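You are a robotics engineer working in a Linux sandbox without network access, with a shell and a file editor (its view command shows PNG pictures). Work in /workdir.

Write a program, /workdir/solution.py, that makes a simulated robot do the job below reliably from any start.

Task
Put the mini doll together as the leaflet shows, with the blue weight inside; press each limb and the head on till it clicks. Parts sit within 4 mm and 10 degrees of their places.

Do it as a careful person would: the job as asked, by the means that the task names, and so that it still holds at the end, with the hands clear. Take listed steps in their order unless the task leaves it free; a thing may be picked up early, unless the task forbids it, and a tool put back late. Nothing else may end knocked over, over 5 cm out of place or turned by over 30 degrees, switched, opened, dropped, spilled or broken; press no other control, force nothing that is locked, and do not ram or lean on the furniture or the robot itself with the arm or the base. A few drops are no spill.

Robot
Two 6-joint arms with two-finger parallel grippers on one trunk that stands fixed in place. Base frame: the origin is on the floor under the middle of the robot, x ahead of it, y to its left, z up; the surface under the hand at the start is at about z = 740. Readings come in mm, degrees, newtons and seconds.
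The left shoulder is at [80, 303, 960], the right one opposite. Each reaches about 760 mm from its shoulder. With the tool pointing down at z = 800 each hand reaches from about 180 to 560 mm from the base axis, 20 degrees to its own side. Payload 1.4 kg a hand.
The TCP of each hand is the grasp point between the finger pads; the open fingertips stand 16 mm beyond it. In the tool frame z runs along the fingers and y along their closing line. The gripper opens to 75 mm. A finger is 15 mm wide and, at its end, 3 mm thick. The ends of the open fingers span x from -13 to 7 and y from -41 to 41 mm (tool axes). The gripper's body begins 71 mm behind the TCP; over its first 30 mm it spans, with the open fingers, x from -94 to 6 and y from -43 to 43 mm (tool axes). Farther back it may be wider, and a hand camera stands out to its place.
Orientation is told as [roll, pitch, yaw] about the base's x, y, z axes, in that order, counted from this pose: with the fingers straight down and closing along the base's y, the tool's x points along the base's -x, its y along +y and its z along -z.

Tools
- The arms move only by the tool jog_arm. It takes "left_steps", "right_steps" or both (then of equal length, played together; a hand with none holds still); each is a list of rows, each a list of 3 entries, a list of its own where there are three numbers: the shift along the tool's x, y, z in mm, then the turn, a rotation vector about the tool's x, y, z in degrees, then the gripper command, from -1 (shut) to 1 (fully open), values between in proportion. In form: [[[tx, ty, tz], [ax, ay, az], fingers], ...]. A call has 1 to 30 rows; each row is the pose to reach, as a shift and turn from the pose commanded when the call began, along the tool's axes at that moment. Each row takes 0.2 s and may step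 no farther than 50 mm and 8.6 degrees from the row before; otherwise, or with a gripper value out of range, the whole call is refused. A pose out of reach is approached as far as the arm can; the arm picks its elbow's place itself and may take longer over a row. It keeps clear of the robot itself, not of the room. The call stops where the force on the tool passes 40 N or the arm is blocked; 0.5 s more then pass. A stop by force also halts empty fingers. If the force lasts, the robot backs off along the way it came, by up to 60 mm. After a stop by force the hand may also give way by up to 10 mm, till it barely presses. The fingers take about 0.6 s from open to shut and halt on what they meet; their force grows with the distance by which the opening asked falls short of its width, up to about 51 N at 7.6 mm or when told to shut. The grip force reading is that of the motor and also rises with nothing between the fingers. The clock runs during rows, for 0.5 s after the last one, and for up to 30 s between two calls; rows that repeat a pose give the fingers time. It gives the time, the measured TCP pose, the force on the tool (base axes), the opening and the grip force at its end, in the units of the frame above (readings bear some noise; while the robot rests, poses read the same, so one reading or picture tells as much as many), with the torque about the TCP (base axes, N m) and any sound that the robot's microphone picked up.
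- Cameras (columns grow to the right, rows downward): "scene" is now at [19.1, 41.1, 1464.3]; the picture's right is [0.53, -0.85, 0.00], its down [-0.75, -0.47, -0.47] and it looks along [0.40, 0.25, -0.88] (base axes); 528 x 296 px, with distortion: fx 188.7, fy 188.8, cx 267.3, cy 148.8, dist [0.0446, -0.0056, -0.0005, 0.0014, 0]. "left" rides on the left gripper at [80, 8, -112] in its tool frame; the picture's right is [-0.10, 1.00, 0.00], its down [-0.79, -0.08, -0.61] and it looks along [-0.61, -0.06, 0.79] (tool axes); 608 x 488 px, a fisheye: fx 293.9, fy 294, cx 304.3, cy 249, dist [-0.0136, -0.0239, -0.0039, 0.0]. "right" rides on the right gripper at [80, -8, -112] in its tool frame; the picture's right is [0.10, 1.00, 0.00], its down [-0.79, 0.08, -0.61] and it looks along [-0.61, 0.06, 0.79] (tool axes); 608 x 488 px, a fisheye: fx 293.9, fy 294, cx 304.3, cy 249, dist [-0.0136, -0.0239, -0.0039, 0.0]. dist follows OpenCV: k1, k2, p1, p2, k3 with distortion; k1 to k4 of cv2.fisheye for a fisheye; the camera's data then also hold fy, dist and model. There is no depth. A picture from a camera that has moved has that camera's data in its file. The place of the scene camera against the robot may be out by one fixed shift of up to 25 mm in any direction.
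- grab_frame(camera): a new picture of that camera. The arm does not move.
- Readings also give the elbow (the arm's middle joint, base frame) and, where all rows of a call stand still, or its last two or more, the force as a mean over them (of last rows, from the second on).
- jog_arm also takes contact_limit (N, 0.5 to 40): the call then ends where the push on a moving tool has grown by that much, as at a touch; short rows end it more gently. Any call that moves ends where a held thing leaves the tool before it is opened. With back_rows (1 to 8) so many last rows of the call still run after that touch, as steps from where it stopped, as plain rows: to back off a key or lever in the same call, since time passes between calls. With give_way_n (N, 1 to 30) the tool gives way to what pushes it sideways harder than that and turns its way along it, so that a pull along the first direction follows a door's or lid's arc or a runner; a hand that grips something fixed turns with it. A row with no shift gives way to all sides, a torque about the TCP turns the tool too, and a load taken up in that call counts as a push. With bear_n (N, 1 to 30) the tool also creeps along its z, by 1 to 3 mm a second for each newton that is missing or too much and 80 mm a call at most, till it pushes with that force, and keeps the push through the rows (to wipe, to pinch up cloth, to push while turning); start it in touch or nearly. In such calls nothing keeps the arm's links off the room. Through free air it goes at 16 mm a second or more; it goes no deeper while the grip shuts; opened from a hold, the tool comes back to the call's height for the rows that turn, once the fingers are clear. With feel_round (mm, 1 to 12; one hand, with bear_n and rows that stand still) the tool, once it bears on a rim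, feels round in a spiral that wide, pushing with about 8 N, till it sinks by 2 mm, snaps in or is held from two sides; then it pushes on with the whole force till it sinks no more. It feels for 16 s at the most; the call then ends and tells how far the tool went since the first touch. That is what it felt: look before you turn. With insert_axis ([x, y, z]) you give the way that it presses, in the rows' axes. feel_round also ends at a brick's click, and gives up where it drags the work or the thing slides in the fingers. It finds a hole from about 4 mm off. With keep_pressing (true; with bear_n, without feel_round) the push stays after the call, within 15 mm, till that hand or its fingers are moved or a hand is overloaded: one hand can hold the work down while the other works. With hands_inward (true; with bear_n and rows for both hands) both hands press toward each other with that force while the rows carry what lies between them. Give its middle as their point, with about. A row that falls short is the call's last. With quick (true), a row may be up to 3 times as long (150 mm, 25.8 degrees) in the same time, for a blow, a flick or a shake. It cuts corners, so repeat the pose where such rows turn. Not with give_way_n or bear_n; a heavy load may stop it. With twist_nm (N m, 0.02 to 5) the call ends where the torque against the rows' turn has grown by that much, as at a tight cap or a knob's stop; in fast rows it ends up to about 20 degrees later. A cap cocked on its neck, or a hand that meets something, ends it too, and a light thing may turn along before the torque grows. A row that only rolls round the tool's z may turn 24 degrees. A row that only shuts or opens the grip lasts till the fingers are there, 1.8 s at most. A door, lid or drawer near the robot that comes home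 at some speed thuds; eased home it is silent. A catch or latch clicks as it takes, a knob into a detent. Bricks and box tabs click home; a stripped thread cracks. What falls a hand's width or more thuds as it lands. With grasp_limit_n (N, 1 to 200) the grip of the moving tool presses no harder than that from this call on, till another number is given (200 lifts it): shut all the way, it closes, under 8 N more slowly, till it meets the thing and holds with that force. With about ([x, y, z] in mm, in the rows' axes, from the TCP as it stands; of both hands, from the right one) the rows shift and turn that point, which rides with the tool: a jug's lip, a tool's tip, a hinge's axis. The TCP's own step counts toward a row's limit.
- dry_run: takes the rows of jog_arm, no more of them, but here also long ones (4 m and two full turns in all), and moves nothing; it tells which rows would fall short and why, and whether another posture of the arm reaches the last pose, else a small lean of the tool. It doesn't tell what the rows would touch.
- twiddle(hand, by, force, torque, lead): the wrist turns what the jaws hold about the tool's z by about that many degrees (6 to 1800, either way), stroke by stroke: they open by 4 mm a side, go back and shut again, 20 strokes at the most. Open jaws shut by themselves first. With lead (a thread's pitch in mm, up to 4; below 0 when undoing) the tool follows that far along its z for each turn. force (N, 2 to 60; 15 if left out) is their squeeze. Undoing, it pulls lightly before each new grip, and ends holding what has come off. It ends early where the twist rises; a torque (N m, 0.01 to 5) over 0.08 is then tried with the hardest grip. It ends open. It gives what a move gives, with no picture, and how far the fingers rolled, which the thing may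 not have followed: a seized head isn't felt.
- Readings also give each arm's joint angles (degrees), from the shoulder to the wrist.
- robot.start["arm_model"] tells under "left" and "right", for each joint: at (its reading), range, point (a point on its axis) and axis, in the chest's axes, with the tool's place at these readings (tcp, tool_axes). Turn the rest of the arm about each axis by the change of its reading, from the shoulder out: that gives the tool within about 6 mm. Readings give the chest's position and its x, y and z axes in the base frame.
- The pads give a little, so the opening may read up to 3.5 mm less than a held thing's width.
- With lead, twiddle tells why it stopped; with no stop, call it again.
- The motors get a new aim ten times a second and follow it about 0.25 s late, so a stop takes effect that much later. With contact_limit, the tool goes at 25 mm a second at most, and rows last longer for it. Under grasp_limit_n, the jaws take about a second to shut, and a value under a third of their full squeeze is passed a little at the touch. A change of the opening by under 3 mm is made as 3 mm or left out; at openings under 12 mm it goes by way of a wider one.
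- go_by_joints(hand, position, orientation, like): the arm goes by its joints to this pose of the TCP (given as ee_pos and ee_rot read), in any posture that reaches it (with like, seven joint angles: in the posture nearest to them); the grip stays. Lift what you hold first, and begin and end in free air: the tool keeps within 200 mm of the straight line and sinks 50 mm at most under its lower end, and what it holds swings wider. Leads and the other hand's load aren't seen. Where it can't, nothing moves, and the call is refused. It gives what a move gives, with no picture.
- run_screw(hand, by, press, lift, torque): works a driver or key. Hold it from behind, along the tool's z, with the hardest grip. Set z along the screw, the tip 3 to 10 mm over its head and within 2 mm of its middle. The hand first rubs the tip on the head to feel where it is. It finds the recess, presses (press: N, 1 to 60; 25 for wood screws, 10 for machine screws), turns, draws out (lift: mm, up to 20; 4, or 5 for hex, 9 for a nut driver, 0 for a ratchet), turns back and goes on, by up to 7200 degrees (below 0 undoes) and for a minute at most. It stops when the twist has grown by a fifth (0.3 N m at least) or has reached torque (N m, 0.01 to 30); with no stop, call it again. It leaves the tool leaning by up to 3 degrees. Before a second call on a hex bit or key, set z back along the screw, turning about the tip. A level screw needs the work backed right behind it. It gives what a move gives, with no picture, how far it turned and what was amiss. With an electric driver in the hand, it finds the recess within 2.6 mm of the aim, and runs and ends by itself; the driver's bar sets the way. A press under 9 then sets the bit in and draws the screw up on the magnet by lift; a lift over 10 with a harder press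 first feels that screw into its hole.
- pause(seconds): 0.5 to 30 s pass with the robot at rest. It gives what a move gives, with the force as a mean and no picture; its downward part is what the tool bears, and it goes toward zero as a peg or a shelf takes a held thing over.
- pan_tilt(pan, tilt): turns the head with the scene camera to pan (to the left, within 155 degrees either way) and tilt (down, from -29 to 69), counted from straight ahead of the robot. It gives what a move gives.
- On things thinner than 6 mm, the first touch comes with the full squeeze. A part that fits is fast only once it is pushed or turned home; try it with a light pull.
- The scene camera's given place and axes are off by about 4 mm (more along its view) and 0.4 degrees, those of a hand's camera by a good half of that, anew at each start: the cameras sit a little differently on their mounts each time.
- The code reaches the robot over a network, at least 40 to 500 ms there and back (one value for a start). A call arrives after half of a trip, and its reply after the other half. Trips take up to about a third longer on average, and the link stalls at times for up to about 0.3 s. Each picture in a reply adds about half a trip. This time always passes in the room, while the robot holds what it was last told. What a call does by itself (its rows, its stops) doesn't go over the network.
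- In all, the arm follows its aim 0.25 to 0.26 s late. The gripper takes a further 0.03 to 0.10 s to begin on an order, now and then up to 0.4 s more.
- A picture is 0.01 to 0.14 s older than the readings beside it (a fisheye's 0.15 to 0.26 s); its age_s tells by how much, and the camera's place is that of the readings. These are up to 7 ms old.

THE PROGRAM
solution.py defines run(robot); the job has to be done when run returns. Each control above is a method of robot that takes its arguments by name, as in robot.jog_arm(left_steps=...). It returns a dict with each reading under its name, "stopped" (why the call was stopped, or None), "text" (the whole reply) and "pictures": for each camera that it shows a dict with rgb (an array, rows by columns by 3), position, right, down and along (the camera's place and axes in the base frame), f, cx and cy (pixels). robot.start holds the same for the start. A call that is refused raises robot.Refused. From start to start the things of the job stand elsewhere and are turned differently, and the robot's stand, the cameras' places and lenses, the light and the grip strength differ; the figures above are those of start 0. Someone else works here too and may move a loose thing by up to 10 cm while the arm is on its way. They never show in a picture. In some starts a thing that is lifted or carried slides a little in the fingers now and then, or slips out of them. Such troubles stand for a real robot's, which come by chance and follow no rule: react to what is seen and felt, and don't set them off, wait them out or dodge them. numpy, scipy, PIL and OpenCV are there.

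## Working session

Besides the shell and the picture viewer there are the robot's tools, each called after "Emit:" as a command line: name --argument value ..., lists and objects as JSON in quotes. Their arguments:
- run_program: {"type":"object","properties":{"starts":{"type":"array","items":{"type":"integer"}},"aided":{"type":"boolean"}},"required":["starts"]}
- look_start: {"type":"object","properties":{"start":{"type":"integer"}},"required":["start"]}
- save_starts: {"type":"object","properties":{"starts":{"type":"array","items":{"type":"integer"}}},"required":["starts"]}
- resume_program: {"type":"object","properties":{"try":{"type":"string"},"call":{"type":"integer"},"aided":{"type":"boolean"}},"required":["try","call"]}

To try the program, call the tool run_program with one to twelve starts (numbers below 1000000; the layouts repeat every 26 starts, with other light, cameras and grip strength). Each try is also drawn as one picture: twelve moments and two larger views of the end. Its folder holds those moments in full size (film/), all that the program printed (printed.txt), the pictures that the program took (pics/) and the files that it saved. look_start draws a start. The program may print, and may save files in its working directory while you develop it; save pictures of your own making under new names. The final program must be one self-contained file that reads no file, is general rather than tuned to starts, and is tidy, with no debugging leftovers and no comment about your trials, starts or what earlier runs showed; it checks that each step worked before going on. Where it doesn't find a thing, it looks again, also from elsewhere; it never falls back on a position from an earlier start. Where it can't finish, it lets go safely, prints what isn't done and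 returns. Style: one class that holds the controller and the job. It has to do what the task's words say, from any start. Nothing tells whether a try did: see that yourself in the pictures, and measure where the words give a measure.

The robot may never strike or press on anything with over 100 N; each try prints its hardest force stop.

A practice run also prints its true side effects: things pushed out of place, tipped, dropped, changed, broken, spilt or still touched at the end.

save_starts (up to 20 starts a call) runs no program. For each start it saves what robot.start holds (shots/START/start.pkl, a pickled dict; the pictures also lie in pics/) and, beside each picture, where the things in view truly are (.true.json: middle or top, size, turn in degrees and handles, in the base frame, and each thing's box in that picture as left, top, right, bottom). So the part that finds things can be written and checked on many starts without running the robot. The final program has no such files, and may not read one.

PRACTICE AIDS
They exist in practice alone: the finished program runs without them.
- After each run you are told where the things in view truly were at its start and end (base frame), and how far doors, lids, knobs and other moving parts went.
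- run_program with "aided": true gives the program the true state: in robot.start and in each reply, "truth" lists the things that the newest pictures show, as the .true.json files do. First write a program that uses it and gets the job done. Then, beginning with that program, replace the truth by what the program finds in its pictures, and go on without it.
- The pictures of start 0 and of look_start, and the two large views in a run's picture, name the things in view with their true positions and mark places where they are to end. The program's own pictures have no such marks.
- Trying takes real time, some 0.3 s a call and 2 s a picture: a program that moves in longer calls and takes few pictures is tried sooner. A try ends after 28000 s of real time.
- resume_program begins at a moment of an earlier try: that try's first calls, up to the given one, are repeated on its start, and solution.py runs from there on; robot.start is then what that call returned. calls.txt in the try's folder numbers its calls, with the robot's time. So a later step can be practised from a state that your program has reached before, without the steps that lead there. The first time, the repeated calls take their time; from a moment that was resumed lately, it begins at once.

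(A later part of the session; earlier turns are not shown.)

```bash
cd /workdir; cat src/m_plan.py; cat src/x_s.py src/x_e.py; cat build.sh resume.sh
```

```text
    # --------------------------------------------------------------- planning

    def loose(self):
        return [part for part in self.known() if part.parent not in self.parts and part is not self.torso]

    def carried(self):
        return next((part for part in self.parts if part.parent in self.hands), None)

    def move_cost(self, part):
        """Moving a part costs the more, the more often that was tried for the job at hand."""
        return MOVE_COST.get(part.kind, 1.0) + 0.3 * len(self.family(part)[2:]) + 1.2 * part.moves

    def bother(self, blocked):
        """What it costs to clear these parts away."""
        return blocked @ [self.move_cost(self.root(part)) for part in self.parts]

    def gone_by(self, job):
        """The parts that no longer lie about when the job is done."""
        earlier = {other.kind for other in self.jobs if other.rank < job.rank}
        return [part for part in self.loose() if part.kind in earlier or part.kind == job.kind != "leg"]

    def swept(self, job, sites, absent):
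        """For poses of the doll: which parts lie where this job's part has to pass."""
        return self.gaps(moved_balls(sites, job.sweep), absent)[1] < 6

    def rate_sites(self, sites):
        """For poses of the doll: what the remaining jobs cost there, and the tool poses that they need."""
        doll = self.family(self.torso)
        total, in_way = np.zeros(len(sites)), np.zeros((len(sites), len(self.parts)), bool)
        legs, lanes, rows, due = [], [], np.arange(len(sites)), 5
        for job in self.jobs:
            absent, ways = doll + self.gone_by(job), []
            for hand in self.hands:
                roles = [(hand, lane_of(job, job.samples), HOLDS[job.kind][0])]
                if job.holds is not None:
                    roles.append((self.other(hand), job.holds[None, [17, 18, 22]], OPEN))
                way = Record(cost=0, blocked=False, tools=[])
                for worker, tools, opening in roles:
                    tools = sites[:, None, None] @ tools
                    cost, blocked = self.assess(worker, tools, opening, absent=absent, margin=8)
                    cost, blocked = cost.max(1), blocked.any(1)
                    k = (cost + self.bother(blocked)).argmin(1)
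                    way.cost, way.blocked = way.cost + cost[rows, k], way.blocked | blocked[rows, k]
                    way.tools.append(tools[rows, 0, k])
                ways.append(way)
            first = np.less(*(way.cost + self.bother(way.blocked) for way in ways))[:, None]
            cost = np.where(first[:, 0], ways[0].cost, ways[1].cost)
            blocked = np.where(first, ways[0].blocked, ways[1].blocked) | self.swept(job, sites, absent)
            lanes += [np.where(first[..., None], *tools) for tools in zip(*(way.tools for way in ways))]
            total += np.minimum(cost, 2.5)
            if job.rank == max(1, self.jobs[0].rank):
                due = np.minimum(due, cost)
            if job.kind == "leg":
                legs.append(blocked[:, 3:5].sum(1))
                blocked[:, 3:5] = False
            in_way |= blocked
        if len(legs) == 2:
            total += MOVE_COST["leg"] * (np.minimum(*legs) > 1)
        return total + due + self.bother(in_way), np.stack(lanes, 1)

    def stations(self, part, poses, keep_free=None):
        """Cost of having the part lie at these poses; infinite off the bare table, or too near other things."""
        balls = moved_balls(poses, self.whole_model(part).balls)
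        others = [moved_balls(self.where(p), p.model.balls) for p in self.known() if p not in self.family(part)]
        gap = ball_gaps(balls * (1, 1, 0, 1), np.vstack(others + [(0, 0, 0, 0)]) * (1, 1, 0, 1)).min(1)
        edge = (on_map(self.room.edge, balls) - balls[..., 3]).min(1)
        cost = 0.4 * np.clip(1 - gap / 50, 0, 1) + 0.4 * np.clip(1 - edge / 60, 0, 1)
        cost[(gap < 18) | (edge < 22)] = np.inf
        if keep_free is not None:
            k = np.flatnonzero(cost < np.inf)
            cost[k[ball_gaps(balls[k] * (1, 1, -1, 1), keep_free * (1, 1, -1, 1), True).min(1) < 16]] += 3
        return cost

    def picks(self, part):
        """The ways to take the part where it lies: for each hand and grasp the cost and what is in the way."""
        if part.parent in self.hands:
            return Record(tools=inverse(part.pose)[None], firm=np.array([part.firm]),
                          cost=np.array([[0 if hand is part.parent else np.inf] for hand in self.hands]),
                          blocked=np.zeros((2, 1, len(self.parts)), bool))
        handle = self.head if self.head.parent is part else part
        grasps = grasps_of(handle.kind, handle.model, self.where(handle))
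        grasps.tools = self.within(handle, part) @ grasps.tools
        rated = [self.assess(hand, self.where(part) @ grasps.tools, HOLDS[part.kind][0], self.family(part))
                 for hand in self.hands]
        cost, grasps.blocked = (np.array(x) for x in zip(*rated))
        grasps.cost = cost + grasps.cost
        return grasps

    def uses(self, job, part, grasps):
        """The ways to bring the part to its seat by these grasps: for each hand and grasp, cost, seat and hindrances."""
        doll, site = self.family(self.torso), self.where(self.torso)
        tools = shift(job.out * (RELEASE if part is self.weight else 0)) @ job.seats @ grasps.tools[:, None]
        liking = 0.5 * ((tilt_of(tools) - job.tilts[1]) / 24) ** 2 + 0.5 * tools[..., 2, 1] ** 2
        fit = grasps.firm[:, None] & (tilt_of(tools) > job.tilts[0])
        absent = [part] + self.gone_by(job)
        result = Record(cost=[], blocked=[], seat=[])
        for hand in self.hands:
            cost, blocked = np.full(fit.shape, np.inf), np.zeros(fit.shape + (len(self.parts),), bool)
            rated = self.assess(hand, site @ lane_of(job, tools[fit]), HOLDS[job.kind][0], doll, absent, 6)
            cost[fit] = rated[0].max(0) + liking[fit]
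            blocked[fit] = rated[1].any(0) | self.swept(job, site, doll + absent)
            if job.holds is not None:
                holding, in_way = self.assess(self.other(hand), site @ job.holds, OPEN, doll, absent, 6)
                k = (holding + self.bother(in_way)).argmin()
                cost, blocked = cost + holding[k], blocked | in_way[k]
            rows, seat = np.arange(len(cost)), (cost + self.bother(blocked)).argmin(1)
            for column, values in zip(vars(result).values(), (cost[rows, seat], blocked[rows, seat], seat)):
                column.append(values)
        return Record(**{name: np.array(column) for name, column in vars(result).items()})

    def best_grasps(self, cost, count):
        """Hands and indices of the cheapest grasps, shuffled a little for variety."""
        order = np.argsort(cost + 0.5 * self.random.random(cost.shape), None)[:count]
        return [(self.hands[h], k) for h, k in zip(*np.unravel_index(order, cost.shape)) if cost[h, k] < np.inf]

    def reachable(self, part, poses, grasps, cost, count):
        """For poses of the part: the least cost of one of these grasps there, and its number among those given back."""
        choices = self.best_grasps(cost, count)
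        table = np.full((len(poses), max(len(choices), 1)), np.inf)
        for column, (hand, k) in enumerate(choices):
            there, blocked = self.assess(hand, poses @ grasps[k], HOLDS[part.kind][0], absent=self.family(part))
            table[:, column] = cost[hand.index, k] + there + (100 if part.parent else 2) * self.bother(blocked)
        return table.min(1), table.argmin(1), choices

    def move(self, part, poses, cost, worth=np.inf):
        """Moves the part to the best of these poses that one grasp allows, or first clears the way for that.

        Does nothing, and tells so, where that would cost more than it is worth.
        """
        grasps, order = self.picks(part), np.argsort(cost)[:min(900, (cost < np.inf).sum())]
        if not len(order):
            return False
        poses, cost, rest = poses[order], cost[order], way_of(part.model, poses[order[0]])
        landings, awkward = landings_of(part.kind, self.whole_model(part).hull, grasps.tools, rest)
        if not part.parent:
            awkward[awkward >= HAPHAZARD] = np.inf
        awkward = awkward + grasps.cost + 2 * self.bother(grasps.blocked)
        carry, column, choices = self.reachable(part, poses, landings, awkward, 70)
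        total = cost + carry + norm(poses[:, :3, 3] - self.where(part)[:3, 3]) / 1500
        if not (total < worth).any():
            return worth == np.inf and not part.parent and self.move_by_stage(part, rest)
        hand, k = choices[column[total.argmin()]]
        station = poses[total.argmin()] @ landings[k] @ inverse(grasps.tools[k])
        lanes = np.array([self.where(part), station]) @ grasps.tools[k]
        in_way = self.assess(hand, lanes, HOLDS[part.kind][0], absent=self.family(part))[1].any(0)
        if in_way.any() and not part.parent:
            balls = moved_balls(lanes, hand_balls(OPEN)).reshape(-1, 4)
            self.clear_away(self.parts[in_way.argmax()], np.vstack([balls, moved_balls(station, part.model.balls)]))
        else:
            part.firm, part.moves = grasps.firm[k], part.moves + 1
            self.pick(hand, part, grasps.tools[k])
            self.put_down(hand, part, station)
        return True

    def move_by_stage(self, part, rest):
        """Moves a fallen part to where it can be taken so as to lay it in this way.

        No grasp rolls a leg over, so it is stood on its socket in between.
        """
        lying = way_of(part.model, self.where(part))
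        if lying[2, :3] @ rest[2, :3] > 0.95:
            return False
        if part.kind == "leg" and max(lying[2, 0], rest[2, 0]) < 0.7:
            lying = turn(1, -90)
        grasps = grasps_of(part.kind, part.model, raised(lying, TABLE))
        awkward = landings_of(part.kind, self.whole_model(part).hull, grasps.tools, rest)[1]
        awkward = np.where(awkward < HAPHAZARD, awkward + grasps.cost, np.inf)
        poses, cost = self.places(part, lying, 2500)
        later = self.reachable(part, poses, grasps.tools, np.array([awkward] * 2), 24)[0]
        return self.move(part, poses, cost + np.minimum(later, 6 + norm(poses[:, :2, 3] - (420, 0)) / 200))

    def places(self, part, way, count, keep_free=None):
        """Poses within reach, drawn by chance, at which the part could lie in this way; and their costs."""
        cells = MAP[(self.room.edge > 30) & (MAP[..., 0] < 680) & (np.abs(MAP[..., 1]) < 480)]
        cells = cells[self.random.integers(len(cells), size=count)] + self.random.uniform(-5, 5, (count, 3)) * (1, 1, 0)
        if part is self.torso and lies_as_usual(part.kind, way):
            for name, side in SIDE.items():
                cells = cells[joint_margin(backward(name, tool_pose(cells + 100 * UP, 50, -20 * side))) > 0]
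        poses = shift(cells) @ turn(2, self.random.uniform(0, 360, len(cells))) @ way
        cost = self.stations(part, poses, keep_free)
        return poses[cost < np.inf], cost[cost < np.inf]

    def restage(self, part, keep_free=None, weight=1.0):
        """Lays the part where it can be taken as its job needs, or at least nearer to that."""
        poses, cost = self.places(part, REST[part.kind], 2500, keep_free)
        grasps = grasps_of(part.kind, part.model, raised(REST[part.kind], TABLE))
        uses = np.min([self.uses(job, part, grasps).cost for job in self.jobs if job.kind == part.kind], 0)
        later = self.reachable(part, poses, grasps.tools, uses - min(uses.min(), 9), 8)[0]
        middling = norm(poses[:, :2, 3] - (420, 0)) / 200
        if not self.move(part, poses, cost + np.minimum(weight * later, weight * 2 + middling + part.moves)):
            raise Setback("no way to move the %s" % part.kind)

    def clear_away(self, part, keep_free):
        """Moves a part out of these balls, and out of the way of the jobs to come."""
        self.depth += 1
        part = self.root(part)
        if self.depth > 4:
            raise Setback("the %s is in the way" % part.kind)
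        if part is self.torso:
            return self.place_doll(np.inf, keep_free)
        site = self.where(self.torso) if self.site is None else self.site
        lanes = moved_balls(self.rate_sites(site[None])[1][0], hand_balls(OPEN)[::2]).reshape(-1, 4)
        self.restage(part, np.vstack([keep_free, lanes, moved_balls(site, self.footprint())]), 0.5)

    def footprint(self, rank=np.inf):
        """Balls of the doll in the torso's frame, with all that is put on it before the jobs of this rank are over."""
        return np.vstack([self.whole_model(self.torso).balls] + [job.sweep for job in self.jobs if job.rank <= rank])

    def hems_in(self, sites, part):
        """For poses of the doll: whether it keeps the hands from this part when its turn has come."""
        doll = self.footprint(min(job.rank for job in self.jobs if job.kind == part.kind) - (part.kind not in LIMBS))
        grasps, blocked = self.picks(part), norm(sites[:, :3, 3] - self.where(part)[:3, 3]) < 280
        for _, k in self.best_grasps(grasps.cost, 25):
            tools = inverse(sites[blocked]) @ self.where(part) @ grasps.tools[k]
            balls = moved_balls(tools, hand_balls(HOLDS[part.kind][0]))
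            blocked[blocked] = ball_gaps(balls, doll, True).min(1) < 8
        return blocked

    def rate_doll(self, sites):
        feet = moved_balls(sites, self.footprint())
        edge = (on_map(self.room.edge, feet) - feet[..., 3]).min(1)
        hemmed = sum(self.hems_in(sites, part) for part in self.loose())
        return self.rate_sites(sites)[0] + np.clip((5 - edge) / 10, 0, 5) + 1.2 * hemmed

    def place_doll(self, worth, keep_free=None):
        """Moves the doll to where the remaining jobs cost least, if that is less than it is worth."""
        sites, cost = (x[:1500] for x in self.places(self.torso, REST["torso"], 7000, keep_free))
        cost += self.rate_doll(sites)
        self.site = sites[cost.argmin()]
        by_stages = cost.min() + self.move_cost(self.torso) + 0.1 * cost + 0.5
        moved = self.move(self.torso, sites, np.minimum(cost, by_stages), worth)
        self.site = None
        if not moved and worth == np.inf:
            raise Setback("no way to move the doll")
        return moved

    def options(self, job, part, direct):
        """The best way to do the job with this part, as it lies or after laying it elsewhere."""
        grasps = self.picks(part) if direct else grasps_of(part.kind, part.model, raised(REST[part.kind], TABLE))
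        uses = self.uses(job, part, grasps)
        blocked = uses.blocked | (grasps.blocked if direct else False)
        cost = uses.cost + self.bother(blocked) + (grasps.cost if direct else self.move_cost(part) + 0.7)
        cost += 0.2 * self.setbacks * self.random.random(cost.shape)
        h, k = np.unravel_index(cost.argmin(), cost.shape)
        return Record(cost=cost[h, k], job=job, part=part, hand=self.hands[h], direct=direct, grasp=grasps.tools[k],
                      seat=job.seats[uses.seat[h, k]], blocked=blocked[h, k],
                      ready=direct and cost[h, k] < np.inf and not blocked[h, k].any())

    def cheapest(self, rank):
        """The best plan for a job of this rank; its cost is infinite where the doll has to be moved first."""
        plans = [self.options(job, part, direct) for job in self.jobs for part in self.loose() for direct in (True, False)
                 if job.rank == rank and job.kind == part.kind and self.carried() in (None, part)
                 and lies_as_usual("torso", self.where(self.torso))]
        return min(plans, key=lambda plan: plan.cost, default=Record(cost=np.inf, ready=False))

    def after_head(self, plan):
        """The plan for the job that follows the head, as things will stand then."""
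        pose, self.head.pose, self.head.parent = self.head.pose, plan.seat, self.torso
        later = self.cheapest(plan.job.rank + 1)
        self.head.pose, self.head.parent = pose, None
        return later

    def prepare(self):
        """The next job with its part, hand, grasp and seat; or None after a move that makes one easier.

        The doll is easier to move and to get past without its head, so the way for the soother is made before.
        """
        self.depth, load, site = 0, self.carried(), self.where(self.torso)
        self.refresh_map()
        best = self.cheapest(self.jobs[0].rank)
        if best.ready and best.part is self.head and not load and self.soother in self.loose():
            later = self.after_head(best)
            if not later.ready and self.soother.moves + self.torso.moves + self.setbacks < 3:
                best = later
        if load not in (None, self.torso) and not (best.ready and self.setbacks < 3):
            self.restage(load)
        elif best.cost == np.inf:
            self.place_doll(np.inf)
        elif not load and (best.cost > 3 or not self.done) and self.place_doll(
                self.rate_doll(site[None])[0] + max(best.cost - 4, 0) - self.move_cost(self.torso)):
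            pass
        elif best.blocked.any():
            lanes = np.array([site @ best.seat] + [self.where(best.part)] * best.direct) @ best.grasp
            self.clear_away(self.parts[best.blocked.argmax()], moved_balls(lanes, hand_balls(OPEN)).reshape(-1, 4))
        elif not best.direct:
            self.restage(best.part)
        else:
            return best
        return None


class E(Trial):
    def look(s, hand, *w, **k): return DollMaker.look(s, hand, *w, **k)
    def setup(s):
        part = s.soother; job = s.jobs[0]; pose = inverse(s.where(s.torso)) @ s.where(part)
        seat = min(job.seats, key=lambda m: norm(twist_of(inverse(m) @ pose)[3:]))
        s.p = Record(hand=part.parent, part=part, job=job, seat=seat, holder=None, watchers=[s.other(part.parent), part.parent])
        s.h = s.p.hand; s.home0 = s.where(s.h); s.out = s.where(s.torso)[:3, :3] @ job.out
        return s.p
    def tr(s, what):
        s.robot.grab_frame(camera=s.h.name)
        T = {t['name'].split()[-1]: t for t in s.robot.truth}
        s.say(what, 'moved %.1f' % ((s.where(s.h)[:3, 3] - s.home0[:3, 3]) @ s.out), 'open %.1f' % s.h.opening, [(k, T[k]['centre'], T[k].get('tilt')) for k in ('torso', 'head', 'soother') if k in T], 'click' * s.clicked)
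    def go(s, d, step=1.0):
        s.slide(s.h, shift(s.out * d) @ s.home0, step=step, learn=False)


def run(robot):
    s = E(robot); p = s.setup(); s.tr('start')
    def see():
        s.watch(p, 0.7)
    for d in (2, 5, 8):
        s.go(d); s.tr('pull'); see()
    for d in (3, 0, -1, -2, -3, -4.5, -6):
        s.go(d); s.tr('push')
        if s.clicked: break
    see()
    s.set_grip(s.h, 32); s.tr('opened')
#!/bin/sh
cd /workdir/src; cat [a-w]_*.py "$@" > ../solution.py
#!/bin/sh
# resume.sh RUN STATE files...
r=$(ls -d runs/$1* | head -1); f=$(find $r -name "$2.pkl" | head -1); shift; shift
python3 -c "import base64,zlib;print('\nimport base64,zlib\nBLOB=zlib.decompress(base64.b64decode(%r))'%base64.b64encode(zlib.compress(open('$f','rb').read())).decode())" > src/z_blob.py
./build.sh x_dev.py z_blob.py "$@"
```

```bash
cd /workdir; cat src/x_dev.py; grep -n -i "setback\|reach\|call" runs/049_start127/printed.txt | head -80; ls runs/049_start127
```

```text
import pickle, time, os, sys, types
sys.modules['rec'] = types.ModuleType('rec'); sys.modules['rec'].Record = Record; Record.__module__ = 'rec'
np.set_printoptions(precision=2, suppress=True, linewidth=190)


def true_pose(t):
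    c = np.array(t['centre'], float); n = t['name'].split()[-1]
    if n in ('torso', 'head'):
        return n, shift(c[0], c[1], TABLE) @ turn(2, t['yaw'] - 90) @ shift(-2.2 * (n == 'head'), 0, 0)
    if n == 'leg':
        return n, shift(c[0], c[1], TABLE) @ turn(2, t['yaw'] + 173.3) @ shift(-40, 0, 0) @ REST[n]
    if n == 'arm':
        n, s = ('left arm', 1) if t['tilt'] == 94 else ('right arm', -1)
        return n, shift(c[0], c[1], TABLE) @ turn(2, t['yaw'] + 90 * s) @ shift(-22.5, 20 * s, 0) @ REST[n]
    return n, shift(c[0], c[1], TABLE)


class Counting:
    def __init__(s, robot):
        s.r = robot; s.start = robot.start; s.Refused = robot.Refused; s.n = 0; s.last = robot.start; s.truth = robot.start.get('truth')
    def __getattr__(s, k):
        def f(**kw):
            s.n += 1; s.last = getattr(s.r, k)(**kw)
            if s.last.get('truth'): s.truth = s.last['truth']
            if s.last.get('stopped'): print('#%d STOPPED' % s.n, s.last['stopped'])
            extra = [l for l in s.last['text'].split('\n') if not l.startswith(('left', 'right', 'clock', 'chest', 'head pan', 'stops so far', 'stopped in'))]
            extra += [l for l in s.last['text'].split('\n') if 'reach' in l]
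            if extra and k != 'grab_frame': print('#%d' % s.n, k, extra)
            return s.last
        return f


class Trial(DollMaker):
    quiet = True
    def __init__(s, robot):
        os.makedirs('dbg', exist_ok=True)
        if 'BLOB' in globals():
            s.robot = Counting(robot); s.models = build_models(); s.load(BLOB)
        else: super().__init__(Counting(robot))
    def say(s, *a): print('#%d' % s.robot.n, *a)
    def state(s, full):
        return pickle.dumps({k: v for k, v in s.__dict__.items() if k not in ('robot', 'models', 'view', 'shots', 'plan') and (full or k != 'room')}, 4)
    def dump(s, name):
        for p in s.parts: p.model = None
        views = [h.__dict__.pop('view', None) for h in s.hands]
        open('dbg/%s.pkl' % name, 'wb').write(pickle.dumps((s.robot.n, s.state(not name.isdigit()))))
        for p in s.parts: p.model = s.models[p.kind]
        for h, v in zip(s.hands, views): h.view = v
    def load(s, blob):
        s.robot.n, st = pickle.loads(blob); s.__dict__.update(pickle.loads(st)); s.shots = [None]; s.clicked = False; s.__dict__.setdefault('shaken', False)
        for j in s.jobs:
            for k in list_jobs(s.models):
                if k.kind == j.kind and norm(k.seats[0, :3, 3] - j.seats[0, :3, 3]) < 12: j.__dict__.update(k.__dict__)
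        for h in s.hands: h.view = Record(focal=np.array([294., 294]), centre=np.array([304., 246]), lens=[0, -.0039, -.0239, -.0136, 1], green=np.zeros((488, 608)))
        for p in s.parts: p.model = s.models[p.kind]; p.__dict__.setdefault('awry', False)
    def snapshot(s, hand):
        v = super().snapshot(hand); s.dump('%04d' % s.robot.n)
        pickle.dump(dict(s.robot.last['pictures'][hand.name], rgb=cv2.imencode('.png', v.rgb)[1], hand=hand.name), open('dbg/%04d.pic' % s.robot.n, 'wb'))
        return v
    def draw(s, view):
        k = 2; im = cv2.resize((255 * (view.rgb / 255.) ** .7).astype(np.uint8), None, fx=k, fy=k, interpolation=cv2.INTER_CUBIC)
        for p in s.known():
            l = outline(view, p.model, s.expectation(view, p).pose, s.surroundings(view, p))
            if len(l.point) < 3: continue
            find_edges(view, l, 3)
            for uv, q, o in zip(project(view, l.point), l.sure, l.offset):
                cv2.circle(im, tuple(np.round(uv * k + .5).astype(int).tolist()), 1, (80, 80, 255) if q < .3 else (0, 255, 0) if abs(o) < 1 else (255, 0, 0), -1)
        cv2.imwrite('dbg/%04d_%s.jpg' % (s.robot.n, view.hand.name), im[..., ::-1])
    def look(s, hand, *wanted, **kw):
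        r = super().look(hand, *wanted, **kw); s.draw(hand.view)
        s.say('look', hand.name, r, ' '.join('%s%s:%.2f/%d/%d' % ('' if p.fit.good else '!', p.kind.replace(' ', '')[:5], p.fit.match, p.fit.shown, p.fit.oddness) for p in s.known() if p.fit and p.fit.shown > 15))
        return r
    def settle(s, hand, goal):
        n = s.robot.n; super().settle(hand, goal); m = twist_about(s.where(hand)[:3, 3], goal @ inverse(s.where(hand)))
        if norm(m[:3]) > 2: s.say('settle', hand.name, s.robot.n - n, m)
    def follow(s, hand, path, learn=True, extra=0.):
        q0, c0 = hand.q.copy(), backward(hand.name, hand.command); r = super().follow(hand, path, learn, extra)
        with open('dbg/follow.txt', 'a') as f: print(s.robot.n, hand.index, int(learn), len(path), *np.r_[q0, c0, path[-1], backward(hand.name, hand.command), hand.q].round(3), file=f)
        return r
    def from_truth(s, things):
        for t in things:
            k, P = true_pose(t)
            for p in s.parts:
                if p.kind == k and (p.pose is None or norm(p.pose[:3, 3] - P[:3, 3]) < 20):
                    if p.pose is None: s.assume(p, None, P, 2, 3); s.put_on_table(p)
                    break
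    def refresh_map(s):
        if s.shots[0] is not None: super().refresh_map()
    def pick(s, hand, part, grasp):
        s.say('PICK', hand.name, part.kind, 'at', twist_of(s.where(part)), 'tilt %.0f' % tilt_of(s.where(part) @ grasp)); super().pick(hand, part, grasp)
        s.say('picked', hand.opening, twist_of(grasp @ part.pose))
    def put_down(s, hand, part, station):
        s.say('PUT', twist_of(station)); super().put_down(hand, part, station); s.say('put', part.pose is not None and twist_of(inverse(station) @ s.where(part)))
    def watch(s, plan, touched=0.):
        a = twist_of(inverse(s.where(s.torso) @ plan.seat) @ s.where(plan.part)); super().watch(plan, touched)
        s.say('read', a[:3], 'seen', twist_of(inverse(s.where(s.torso) @ plan.seat) @ s.where(plan.part)), 'F', plan.hand.force)
    def prepare(s):
        s.dump('P%04d' % s.robot.n); return super().prepare()
    def hold(s, plan):
        s.plan = plan; s.dump('hold%04d' % s.robot.n); s.say('HOLD'); super().hold(plan)
    def pulse(s, plan, *a):
        r = super().pulse(plan, *a); s.say('pulse', plan.job.kind, a, r, 'SNAP' * s.clicked); return r
    def press(s, plan):
        s.plan = plan; s.dump('press%04d' % s.robot.n); super().press(plan)
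    def assemble(s, plan):
        s.say('JOB', plan.job.kind); super().assemble(plan); s.say('done', plan.job.kind, twist_of(inverse(plan.seat) @ plan.part.pose))
    def recover(s):
        import traceback; s.say('RECOVER', [(f.name, f.lineno) for f in traceback.extract_tb(sys.exc_info()[2])][2:]); super().recover()
    def forget(s, part):
        s.say('FORGET', part.kind); super().forget(part)
    def accept(s, view, part, fit, anew):
        super().accept(view, part, fit, anew)
        if anew: s.say('FOUND', part.kind, twist_of(s.where(part)).round(), 'merit %.2f' % fit.merit)


def run(robot):
    Trial(robot).run()
162:#272 jog_arm ["left hand out of reach, approached as far as the arm can: row 2 (row 2: the arm would meet the robot's body; short by 11.0 mm and 1.0 degrees)"]
163:Setback: the left hand was stopped
169:#283 jog_arm ["left hand out of reach, approached as far as the arm can: row 3 (row 3: the arm would meet the robot's body; short by 6.0 mm and 0.0 degrees)"]
170:Setback: the left hand was stopped
175:#294 jog_arm ["left hand out of reach, approached as far as the arm can: row 2 (row 2: the arm would meet the robot's body; short by 4.0 mm and 0.0 degrees)"]
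176:Setback: the left hand was stopped
181:#304 jog_arm ["left hand out of reach, approached as far as the arm can: row 2 (row 2: the arm would meet the robot's body; short by 9.0 mm and 0.0 degrees)"]
182:Setback: the left hand was stopped
187:#311 jog_arm ["left hand out of reach, approached as far as the arm can: row 2 (row 2: the arm would meet the robot's body; short by 8.0 mm and 1.0 degrees)"]
188:Setback: the left hand was stopped
193:#320 jog_arm ["left hand out of reach, approached as far as the arm can: row 2 (row 2: the arm would meet the robot's body; short by 5.0 mm and 0.0 degrees)"]
194:Setback: the left hand was stopped
199:#329 jog_arm ["left hand out of reach, approached as far as the arm can: row 2 (row 2: the arm would meet the robot's body; short by 10.0 mm and 1.0 degrees)"]
200:Setback: the left hand was stopped
204:#334 jog_arm ["left hand out of reach, approached as far as the arm can: row 6 (row 6: the arm would meet the robot's body; short by 5.0 mm and 0.0 degrees)"]
205:Setback: the left hand was stopped
210:#342 jog_arm ["left hand out of reach, approached as far as the arm can: row 2 (row 2: the arm would meet the robot's body; short by 9.0 mm and 0.0 degrees)"]
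211:Setback: the left hand was stopped
216:#351 jog_arm ["left hand out of reach, approached as far as the arm can: row 2 (row 2: the arm would meet the robot's body; short by 5.0 mm and 0.0 degrees)"]
217:Setback: the left hand was stopped
222:#361 jog_arm ["left hand out of reach, approached as far as the arm can: row 2 (row 2: the arm would meet the robot's body; short by 5.0 mm and 0.0 degrees)"]
223:Setback: the left hand was stopped
228:#370 jog_arm ["left hand out of reach, approached as far as the arm can: row 2 (row 2: the arm would meet the robot's body; short by 9.0 mm and 1.0 degrees)"]
229:Setback: the left hand was stopped
234:#381 jog_arm ["left hand out of reach, approached as far as the arm can: row 2 (row 2: the arm would meet the robot's body; short by 10.0 mm and 1.0 degrees)"]
235:Setback: the left hand was stopped
240:#390 jog_arm ["left hand out of reach, approached as far as the arm can: row 2 (row 2: the arm would meet the robot's body; short by 13.0 mm and 1.0 degrees)"]
241:Setback: the left hand was stopped
246:#400 jog_arm ["left hand out of reach, approached as far as the arm can: row 2 (row 2: the arm would meet the robot's body; short by 8.0 mm and 1.0 degrees)"]
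247:Setback: the left hand was stopped
calls.txt
dbg
film
film.png
pics
printed.txt
solution.py
```

```bash
cd /workdir/dev; cat q.sh; ./q.sh 049 | cut -c1-200 | head -220
```

```text
#!/bin/sh
# q.sh RUN: the main events of every start of a run
for d in /workdir/runs/$1*; do echo "== $d"; sed '/^Traceback/,$d' $d/printed.txt | grep -v -e ' look ' -e ' read ' -e ' settle ' -e 'heard: snap' -e ' picked ' -e ' put ' -e ' HOLD' -e ' JOB ' -e ' done ' -e 'SNAP$'| awk '/DROPPED|PICK/{p=1} p' | sed "s/  */ /g; s/\([0-9]\)\.[0-9]* /\1 /g; s/\([0-9]\)\.[0-9]*\]/\1]/g; s/'centre': //g; s/'yaw': //g; s/'tilt': /t/g; s/\.0,/,/g; s/('\([a-z_]*\)', [0-9]*)/\1/g; s/ at \[[^]]*\]//g" | cut -c1-130 | awk '{k=$0; sub(/^#[0-9]* /,"",k); if(k==a||k==b){}else print; b=a; a=k}' | tr '\n' ';'; echo; done
== /workdir/runs/049_start111
#39 PICK left torso tilt 24;#58 PUT [540 51 740 -0 -0 179];#78 PICK left weight tilt 64;#97 STOPPED stopped in row 6 (left hand): the held thing left the tool; the commanded pose is now the measured o
== /workdir/runs/049_start113
#42 PICK right torso tilt 40;#59 PUT [ 527 39 740 0 0 -177 ];#82 PICK left weight tilt 32;#90 FORGET torso;#90 FOUND torso [ 448 77 740 0 0 -173] merit 0.82;#147 PICK left leg tilt 48;#290 PICK right 
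== /workdir/runs/049_start114
#41 PICK left torso tilt 24;#54 PUT [484 89 740 0 0 165];#68 PICK left weight tilt 16;#110 PICK right leg tilt 48;#199 PICK left leg tilt 48;#280 PICK right left arm tilt 48;#347 PICK left right arm t
== /workdir/runs/049_start118
#38 PICK right torso tilt 24;#54 PUT [ 542 -123 740 0 -0 -174];#73 PICK left weight tilt 64;#91 PUT [461 -53 740 0 -0 30];#107 PICK right weight tilt 24;#169 PICK left leg tilt 48;#241 PICK right leg 
== /workdir/runs/049_start123
#39 PICK left torso tilt 24;#56 PUT [490 129 740 0 0 166];#70 PICK left weight tilt 16;#132 PICK left leg tilt 48;#219 PICK left leg tilt 24;#236 PUT [ 590 67 753 0 -0 -154];#252 PICK right leg tilt 4
== /workdir/runs/049_start127
#40 PICK left torso tilt 24;#53 PUT [ 470 10 740 0 -0 -171];#68 PICK left weight tilt -16;#123 PICK right leg tilt 48;#267 PICK left leg tilt 48;#272 jog_arm ["left hand out of reach, approached as fa
```

```bash
cd /workdir/dev; sed -i 's/| tr .\\n. .;.; echo; done/| tr "\\n" ";"; echo; done/' q.sh; ./q.sh 049 | head -c 9000; echo; sed -n 150,172p ../runs/049_start127/printed.txt | cut -c1-220; sed -n 265,275p ../runs/049_start127/calls.txt | cut -c1-250
```

```text
== /workdir/runs/049_start111
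#39 PICK left torso tilt 24;#58 PUT [540 51 740 -0 -0 179];#78 PICK left weight tilt 64;#97 STOPPED stopped in row 6 (left hand): the held thing left the tool; the commanded pose is now the measured one;#97 FORGET weight;Setback: the weight slipped out;#97 RECOVER [prepare, prepare, restage, move, pick, pick, check];#105 FOUND weight [699 35 740 -0 -0 1] merit 0.94;#110 PICK left weight tilt 56;#202 PICK right leg tilt 48;#303 PICK left leg tilt 48;#374 PICK right left arm tilt 48;#399 PUT [ 583 -160 752 5 -0 -97];#417 PICK right left arm tilt 44;#517 PICK left right arm tilt 32;#539 PUT [639 208 752 -5 -2 145];#554 PICK left right arm tilt 44;#569 STOPPED stopped in row 10 (left hand): the held thing left the tool; the commanded pose is now the measured one;#569 jog_arm ['heard: thud'];#569 FORGET right arm;Setback: the right arm slipped out;#569 RECOVER [assemble, assemble, travel, check];#583 FOUND right arm [ 638 184 752 -159 -80 1] merit 0.89;#589 PICK left right arm tilt 48;#606 PUT [ 607 220 802 13 106 -107];#616 FORGET right arm;#616 FOUND right arm [ 632 163 751 -36 -176 1] merit 0.93;#622 FOUND right arm [ 633 164 752 -36 -171 6] merit 0.92;#627 PICK left right arm tilt 32;#643 PUT [ 520 289 751 -131 121 -2];#659 FORGET right arm;#663 FOUND right arm [ 521 288 751 -132 122 2] merit 0.93;#667 PICK left right arm tilt 48;#680 PUT [532 282 783 63 67 -68];#694 FORGET right arm;#700 FOUND right arm [539 334 752 -0 5 -84] merit 0.95;#705 PICK left torso tilt 32;#719 PUT [552 121 740 -0 -0 172];#739 PICK left right arm tilt 24;#758 PUT [ 533 305 752 4 5 -168];#773 PICK left right arm tilt 48;#873 PICK right head tilt 56;#937 PICK right soother tilt 48;
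== /workdir/runs/049_start113
#42 PICK right torso tilt 40;#59 PUT [ 527 39 740 0 0 -177 ];#82 PICK left weight tilt 32;#90 FORGET torso;#90 FOUND torso [ 448 77 740 0 0 -173] merit 0.82;#147 PICK left leg tilt 48;#290 PICK right head tilt 40;#308 PUT [ 537 59 740 -0 -0 -165];#329 PICK right leg tilt 48;#395 PICK left right arm tilt 48;#469 PICK right left arm tilt 32;#485 PUT [ 593 -52 752 5 -1 -114];#498 PICK right left arm tilt 48;#576 PICK left soother tilt 40;#599 PUT [569 182 740 -0 0 -13];#615 PICK left head tilt 24;#675 PICK left soother tilt -16;
== /workdir/runs/049_start114
#41 PICK left torso tilt 24;#54 PUT [484 89 740 0 0 165];#68 PICK left weight tilt 16;#110 PICK right leg tilt 48;#199 PICK left leg tilt 48;#280 PICK right left arm tilt 48;#347 PICK left right arm tilt 32;#363 PUT [629 302 752 -5 -2 144 ];#380 PICK left right arm tilt 48;#448 PICK left head tilt 32;#464 PUT [573 206 740 0 0 -89];#483 PICK right soother tilt 32;#507 PUT [552 -98 740 0 -0 -99 ];#525 PICK left head tilt 16;#575 PICK right soother tilt -24;
== /workdir/runs/049_start118
#38 PICK right torso tilt 24;#54 PUT [ 542 -123 740 0 -0 -174];#73 PICK left weight tilt 64;#91 PUT [461 -53 740 0 -0 30];#107 PICK right weight tilt 24;#169 PICK left leg tilt 48;#241 PICK right leg tilt 48;#313 PICK right torso tilt 24;#334 PUT [ 521 -157 740 -0 0 -178];#352 PICK right left arm tilt 48;#374 PUT [ 643 -59 752 5 -1 -113];#390 PICK left right arm tilt 32;#412 PUT [623 132 752 -5 -0 107];#426 PICK left right arm tilt 48;#499 PICK right left arm tilt 44;#520 PUT [ 635 -48 752 5 -5 -178];#600 PICK right soother tilt 44;#620 PUT [ 599 -217 740 -0 -0 16];#634 PICK right head tilt 56;#681 PICK right soother tilt -24;#725 jog_arm ['heard: thud'];#742 FORGET soother;Setback: the soother is not at its place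;#742 RECOVER [assemble, assemble];Setback: not found: soother;#815 RECOVER [];Not fitted: soother;
== /workdir/runs/049_start123
#39 PICK left torso tilt 24;#56 PUT [490 129 740 0 0 166];#70 PICK left weight tilt 16;#132 PICK left leg tilt 48;#219 PICK left leg tilt 24;#236 PUT [ 590 67 753 0 -0 -154];#252 PICK right leg tilt 48;#335 PICK left right arm tilt 48;#421 PICK right left arm tilt 32;#442 PUT [ 577 -59 752 5 -2 -138 ];#462 PICK right left arm tilt 44;#567 PICK right head tilt 48;#621 pulse head (8, 0) True ;#630 PICK left soother tilt -24;Setback: the fingers missed the soother;#650 RECOVER [assemble, assemble, pick, pick, grip];#656 PICK left soother tilt -16;#658 FORGET soother;#658 FOUND soother [452 51 740 0 0 1] merit 0.93;#706 jog_arm ['heard: thud, thud'];#721 FORGET soother;Setback: the soother is not at its place;#721 RECOVER [assemble, assemble];Setback: not found: soother;#809 RECOVER [];Not fitted: soother;
== /workdir/runs/049_start127
#40 PICK left torso tilt 24;#53 PUT [ 470 10 740 0 -0 -171];#68 PICK left weight tilt -16;#123 PICK right leg tilt 48;#267 PICK left leg tilt 48;#272 jog_arm ["left hand out of reach, approached as far as the arm can: row 2 (row 2: the arm would meet the robot's body; short ;Setback: the left hand was stopped;#272 RECOVER [assemble, assemble, pick, pick, grip, check];#278 PICK left leg tilt 44;#283 jog_arm ["left hand out of reach, approached as far as the arm can: row 3 (row 3: the arm would meet the robot's body; short ;Setback: the left hand was stopped;#283 RECOVER [assemble, assemble, pick, pick, grip, check];#290 PICK left leg tilt 48;#294 jog_arm ["left hand out of reach, approached as far as the arm can: row 2 (row 2: the arm would meet the robot's body; short ;Setback: the left hand was stopped;#294 RECOVER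 [assemble, assemble, pick, pick, grip, check];#300 PICK left leg tilt 44;#304 jog_arm ["left hand out of reach, approached as far as the arm can: row 2 (row 2: the arm would meet the robot's body; short ;Setback: the left hand was stopped;#304 RECOVER [assemble, assemble, pick, pick, grip, check];#308 PICK left leg tilt 44;#311 jog_arm ["left hand out of reach, approached as far as the arm can: row 2 (row 2: the arm would meet the robot's body; short ;Setback: the left hand was stopped;#311 RECOVER [assemble, assemble, pick, pick, grip, check];#316 PICK left leg tilt 44;#320 jog_arm ["left hand out of reach, approached as far as the arm can: row 2 (row 2: the arm would meet the robot's body; short ;Setback: the left hand was stopped;#320 RECOVER [assemble, assemble, pick, pick, grip, check];#325 PICK left leg tilt 44;#329 jog_arm ["left hand out of reach, approached as far as the arm can: row 2 (row 2: the arm would meet the robot's body; short ;Setback: the left hand was stopped;#329 RECOVER [assemble, assemble, pick, pick, grip, check];#333 PICK left leg tilt 48;#334 jog_arm ["left hand out of reach, approached as far as the arm can: row 6 (row 6: the arm would meet the robot's body; short ;Setback: the left hand was stopped;#334 RECOVER [assemble, assemble, pick, pick, grip, travel, check];#338 PICK left leg tilt 48;#342 jog_arm ["left hand out of reach, approached as far as the arm can: row 2 (row 2: the arm would meet the robot's body; short ;Setback: the left hand was stopped;#342 RECOVER [assemble, assemble, pick, pick, grip, check];#347 PICK left leg tilt 44;#351 jog_arm ["left hand out of reach, approached as far as the arm can: row 2 (row 2: the arm would meet the robot's body; short ;Setback: the left hand was stopped;#351 RECOVER [assemble, assemble, pick, pick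, grip, check];#357 PICK left leg tilt 44;#361 jog_arm ["left hand out of reach, approached as far as the arm can: row 2 (row 2: the arm would meet the robot's body; short ;Setback: the left hand was stopped;#361 RECOVER [assemble, assemble, pick, pick, grip, check];#366 PICK left leg tilt 48;#370 jog_arm ["left hand out of reach, approached as far as the arm can: row 2 (row 2: the arm would meet the robot's body; short ;Setback: the left hand was stopped;#370 RECOVER [assemble, assemble, pick, pick, grip, check];#377 PICK left leg tilt 44;#381 jog_arm ["left hand out of reach, approached as far as the arm can: row 2 (row 2: the arm would meet the robot's body; short ;Setback: the left hand was stopped;#381 RECOVER [assemble, assemble, pick, pick, grip, check];#386 PICK left leg tilt 48;#390 jog_arm ["left hand out of reach, approached as far as the arm can: row 2 (row 2: the arm would meet the robot's body; short ;Setback: the left hand was stopped;#390 RECOVER [assemble, assemble, pick, pick, grip, check];#395 PICK left leg tilt 44;#400 jog_arm ["left hand out of reach, approached as far as the arm can: row 2 (row 2: the arm would meet the robot's body; short ;Setback: the left hand was stopped;#400 RECOVER [assemble, assemble, pick, pick, grip, check];Not fitted: leg, left arm, right arm, head, soother;

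#252 look left True torso:0.62/485/0 leg:0.61/107/0
#253 look right True torso:1.00/28/0 head:0.99/64/0 leg:0.98/67/0 leg:0.92/158/0 lefta:0.96/80/0 sooth:0.96/47/0
#253 read [ 3.57 -0.49  0.59] seen [ 2.62 -0.67 -0.15 -0.68 -0.04 -3.32] F [-2.3 -0.9  0.8]
#254 jog_arm ['heard: snap']
#254 pulse leg (8, 0) True SNAP
#256 look right True torso:0.72/229/0 leg:0.98/71/0 leg:0.95/242/0 lefta:0.96/79/0 sooth:0.95/47/0
#258 look right True torso:0.83/337/3 head:0.99/54/0 weigh:0.88/38/0 leg:0.94/99/0 leg:0.96/234/0 lefta:0.96/81/0 sooth:0.91/45/0
#262 look left True torso:0.71/594/0 leg:0.61/205/1
#267 done leg [ 0.11 -0.11  0.34  1.36  0.49 -0.6 ]
#267 JOB leg
#267 PICK left leg at [ 297.51  389.54  754.1    -0.35   -0.8  -121.62] tilt 48
#271 look left True head:0.97/96/0 leg:0.97/239/7 lefta:0.86/228/1 right:0.95/227/0
#272 jog_arm ["left hand out of reach, approached as far as the arm can: row 2 (row 2: the arm would meet the robot's body; short by 11.0 mm and 1.0 degrees)"]
Setback: the left hand was stopped
#272 RECOVER [('assemble', 2394), ('assemble', 2160), ('pick', 2378), ('pick', 1988), ('grip', 1966), ('check', 1535)]
#278 JOB leg
#278 PICK left leg at [ 297.13  389.69  754.09   -0.37   -0.79 -121.62] tilt 44
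#280 look left True leg:0.98/244/0 lefta:0.86/230/0 right:0.95/232/0
#282 look left True leg:0.97/250/2 lefta:0.84/239/0 right:0.95/198/0
#283 jog_arm ["left hand out of reach, approached as far as the arm can: row 3 (row 3: the arm would meet the robot's body; short by 6.0 mm and 0.0 degrees)"]
Setback: the left hand was stopped
#283 RECOVER [('assemble', 2394), ('assemble', 2160), ('pick', 2378), ('pick', 1988), ('grip', 1966), ('check', 1535)]
#290 JOB leg
265 458.1 s pause
266 459.3 s pause
267 460.6 s pause
268 467.5 s jog_arm
269 469.6 s jog_arm
270 470.8 s pause
271 471.1 s grab_frame
272 472.6 s jog_arm
273 473.8 s pause
274 477.4 s jog_arm
275 478.6 s pause
```

```bash
cd /workdir; ls runs/049_start127/dbg | grep -i "02[67]" | head -30; cat dev/off.py | head -80; grep -l "robot's body" runs/*/printed.txt
```

```text
0027.pic
0027.pkl
0027_right.jpg
0262.pic
0262.pkl
0262_left.jpg
0271.pic
0271.pkl
0271_left.jpg
P0267.pkl
P0278.pkl
"""offline access to logged states and pictures"""
import sys,glob,pickle,cv2,numpy as np,os
src=''.join(open(f).read() for f in sorted(glob.glob('/workdir/src/[a-w]_*.py')))+open('/workdir/src/x_dev.py').read()
exec(compile(src,'all','exec'),globals())
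_M=None
def blank():
    global _M
    s=Trial.__new__(Trial); s.robot=Record(n=0)
    if _M is None: _M=build_models()
    s.models=_M; return s
def rundir(run): return sorted(glob.glob('/workdir/runs/%s*'%run))[0]
def state(run,name):
    s=blank(); f=glob.glob(rundir(run)+'/**/%s.pkl'%(name if isinstance(name,str) else '%04d'%name),recursive=True)[0]
    s.load(open(f,'rb').read()); return s
def pic(run,n):
    p=pickle.load(open(glob.glob(rundir(run)+'/**/%04d.pic'%n,recursive=True)[0],'rb')); p['rgb']=cv2.imdecode(p['rgb'],1); return p
def both(run,n):
    s=state(run,n); p=pic(run,n); h=s.hands[p['hand']=='right']; v=make_view(p,h.table); v.hand=h; return s,v
def overlay(s,v,fits,k=3,reach=3):
    im=cv2.resize((255*(v.rgb/255.)**.7).astype(np.uint8),None,fx=k,fy=k,interpolation=cv2.INTER_CUBIC); pts=[]
    for p,pose in fits:
        l=outline(v,p.model,pose,s.surroundings(v,p))
        if len(l.point)<3: continue
        find_edges(v,l,reach); uvs=project(v,l.point); pts.append(uvs)
        for uv,q,o in zip(uvs,l.sure,l.offset):
            cv2.circle(im,tuple(np.round(uv*k+(k-1)/2).astype(int).tolist()),1,(80,80,255) if q<.3 else (0,255,0) if abs(o)<1 else (255,0,0),-1)
    if not pts: return cv2.resize(im,(600,600))[...,::-1].copy()
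    pts=np.vstack(pts); c=(pts.min(0)+pts.max(0))/2; r=max((pts.max(0)-pts.min(0)).max()/2+12,30)
    return cv2.resize(cv2.getRectSubPix(im,(int(2*r*k),)*2,tuple((c*k).tolist())),(600,600),interpolation=cv2.INTER_AREA)[...,::-1].copy()
def sheet(ims,names=None,n=3,f='/workdir/tmp/a.png'):
    for im,t in zip(ims,names or []): cv2.putText(im,t,(5,20),0,.6,(0,255,255),2)
    while len(ims)%n: ims.append(ims[0]*0)
    cv2.imwrite(f,np.vstack([np.hstack(ims[i:i+n]) for i in range(0,len(ims),n)]))
LAY=pickle.load(open('/workdir/tmp/layouts.pkl','rb'))
def truth(n): return [true_pose(t) for t in LAY[n%26] if 'shirt' not in t['name'] and 'leaf' not in t['name']]
def reading(name,q,opening=75.):
    tool=forward(name,q); r=tool@DOWN
    return {name+'_ee_pos':tool[:3,3],name+'_ee_rot':np.array([np.arctan2(r[2,1],r[2,2]),-np.arcsin(r[2,0]),np.arctan2(r[1,0],r[0,0])])/RAD,name+'_grip_width':opening,name+'_contact_force':[0,0,0]}
def survey_replies(n):
    d='/workdir/runs/%s_start%d'%('025' if n<12 else '026' if n<24 else '027',n); out=[]
    for f in sorted(glob.glob(d+'/dbg/*.pic')):
        st=pickle.loads(pickle.loads(open(f[:-4]+'.pkl','rb').read())[1]); p=pickle.load(open(f,'rb')); p['rgb']=cv2.imdecode(p['rgb'],1)
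        r={'pictures':{p['hand']:p},'hand':p['hand'],'name':f[-8:-4],'mounts':[h.mount for h in st['hands']]}
        for h in st['hands']: r.update(reading(h.name,h.q,h.opening))
        out.append(r)
    return out
def maker(first,cls=None):
    """a DollMaker that starts at these readings"""
    blank(); globals()['build_models']=lambda:_M
    start=dict(first,pictures={})
    for name,m in zip(SIDE,first['mounts']):
        c=shift(first[name+'_ee_pos'])@turn(2,first[name+'_ee_rot'][2])@turn(1,first[name+'_ee_rot'][1])@turn(0,first[name+'_ee_rot'][0])@DOWN@m
        start['pictures'][name]=dict(position=c[:3,3],along=c[:3,2],down=c[:3,1])
    return (cls or DollMaker)(Record(start=start))
runs/049_start127/printed.txt
```

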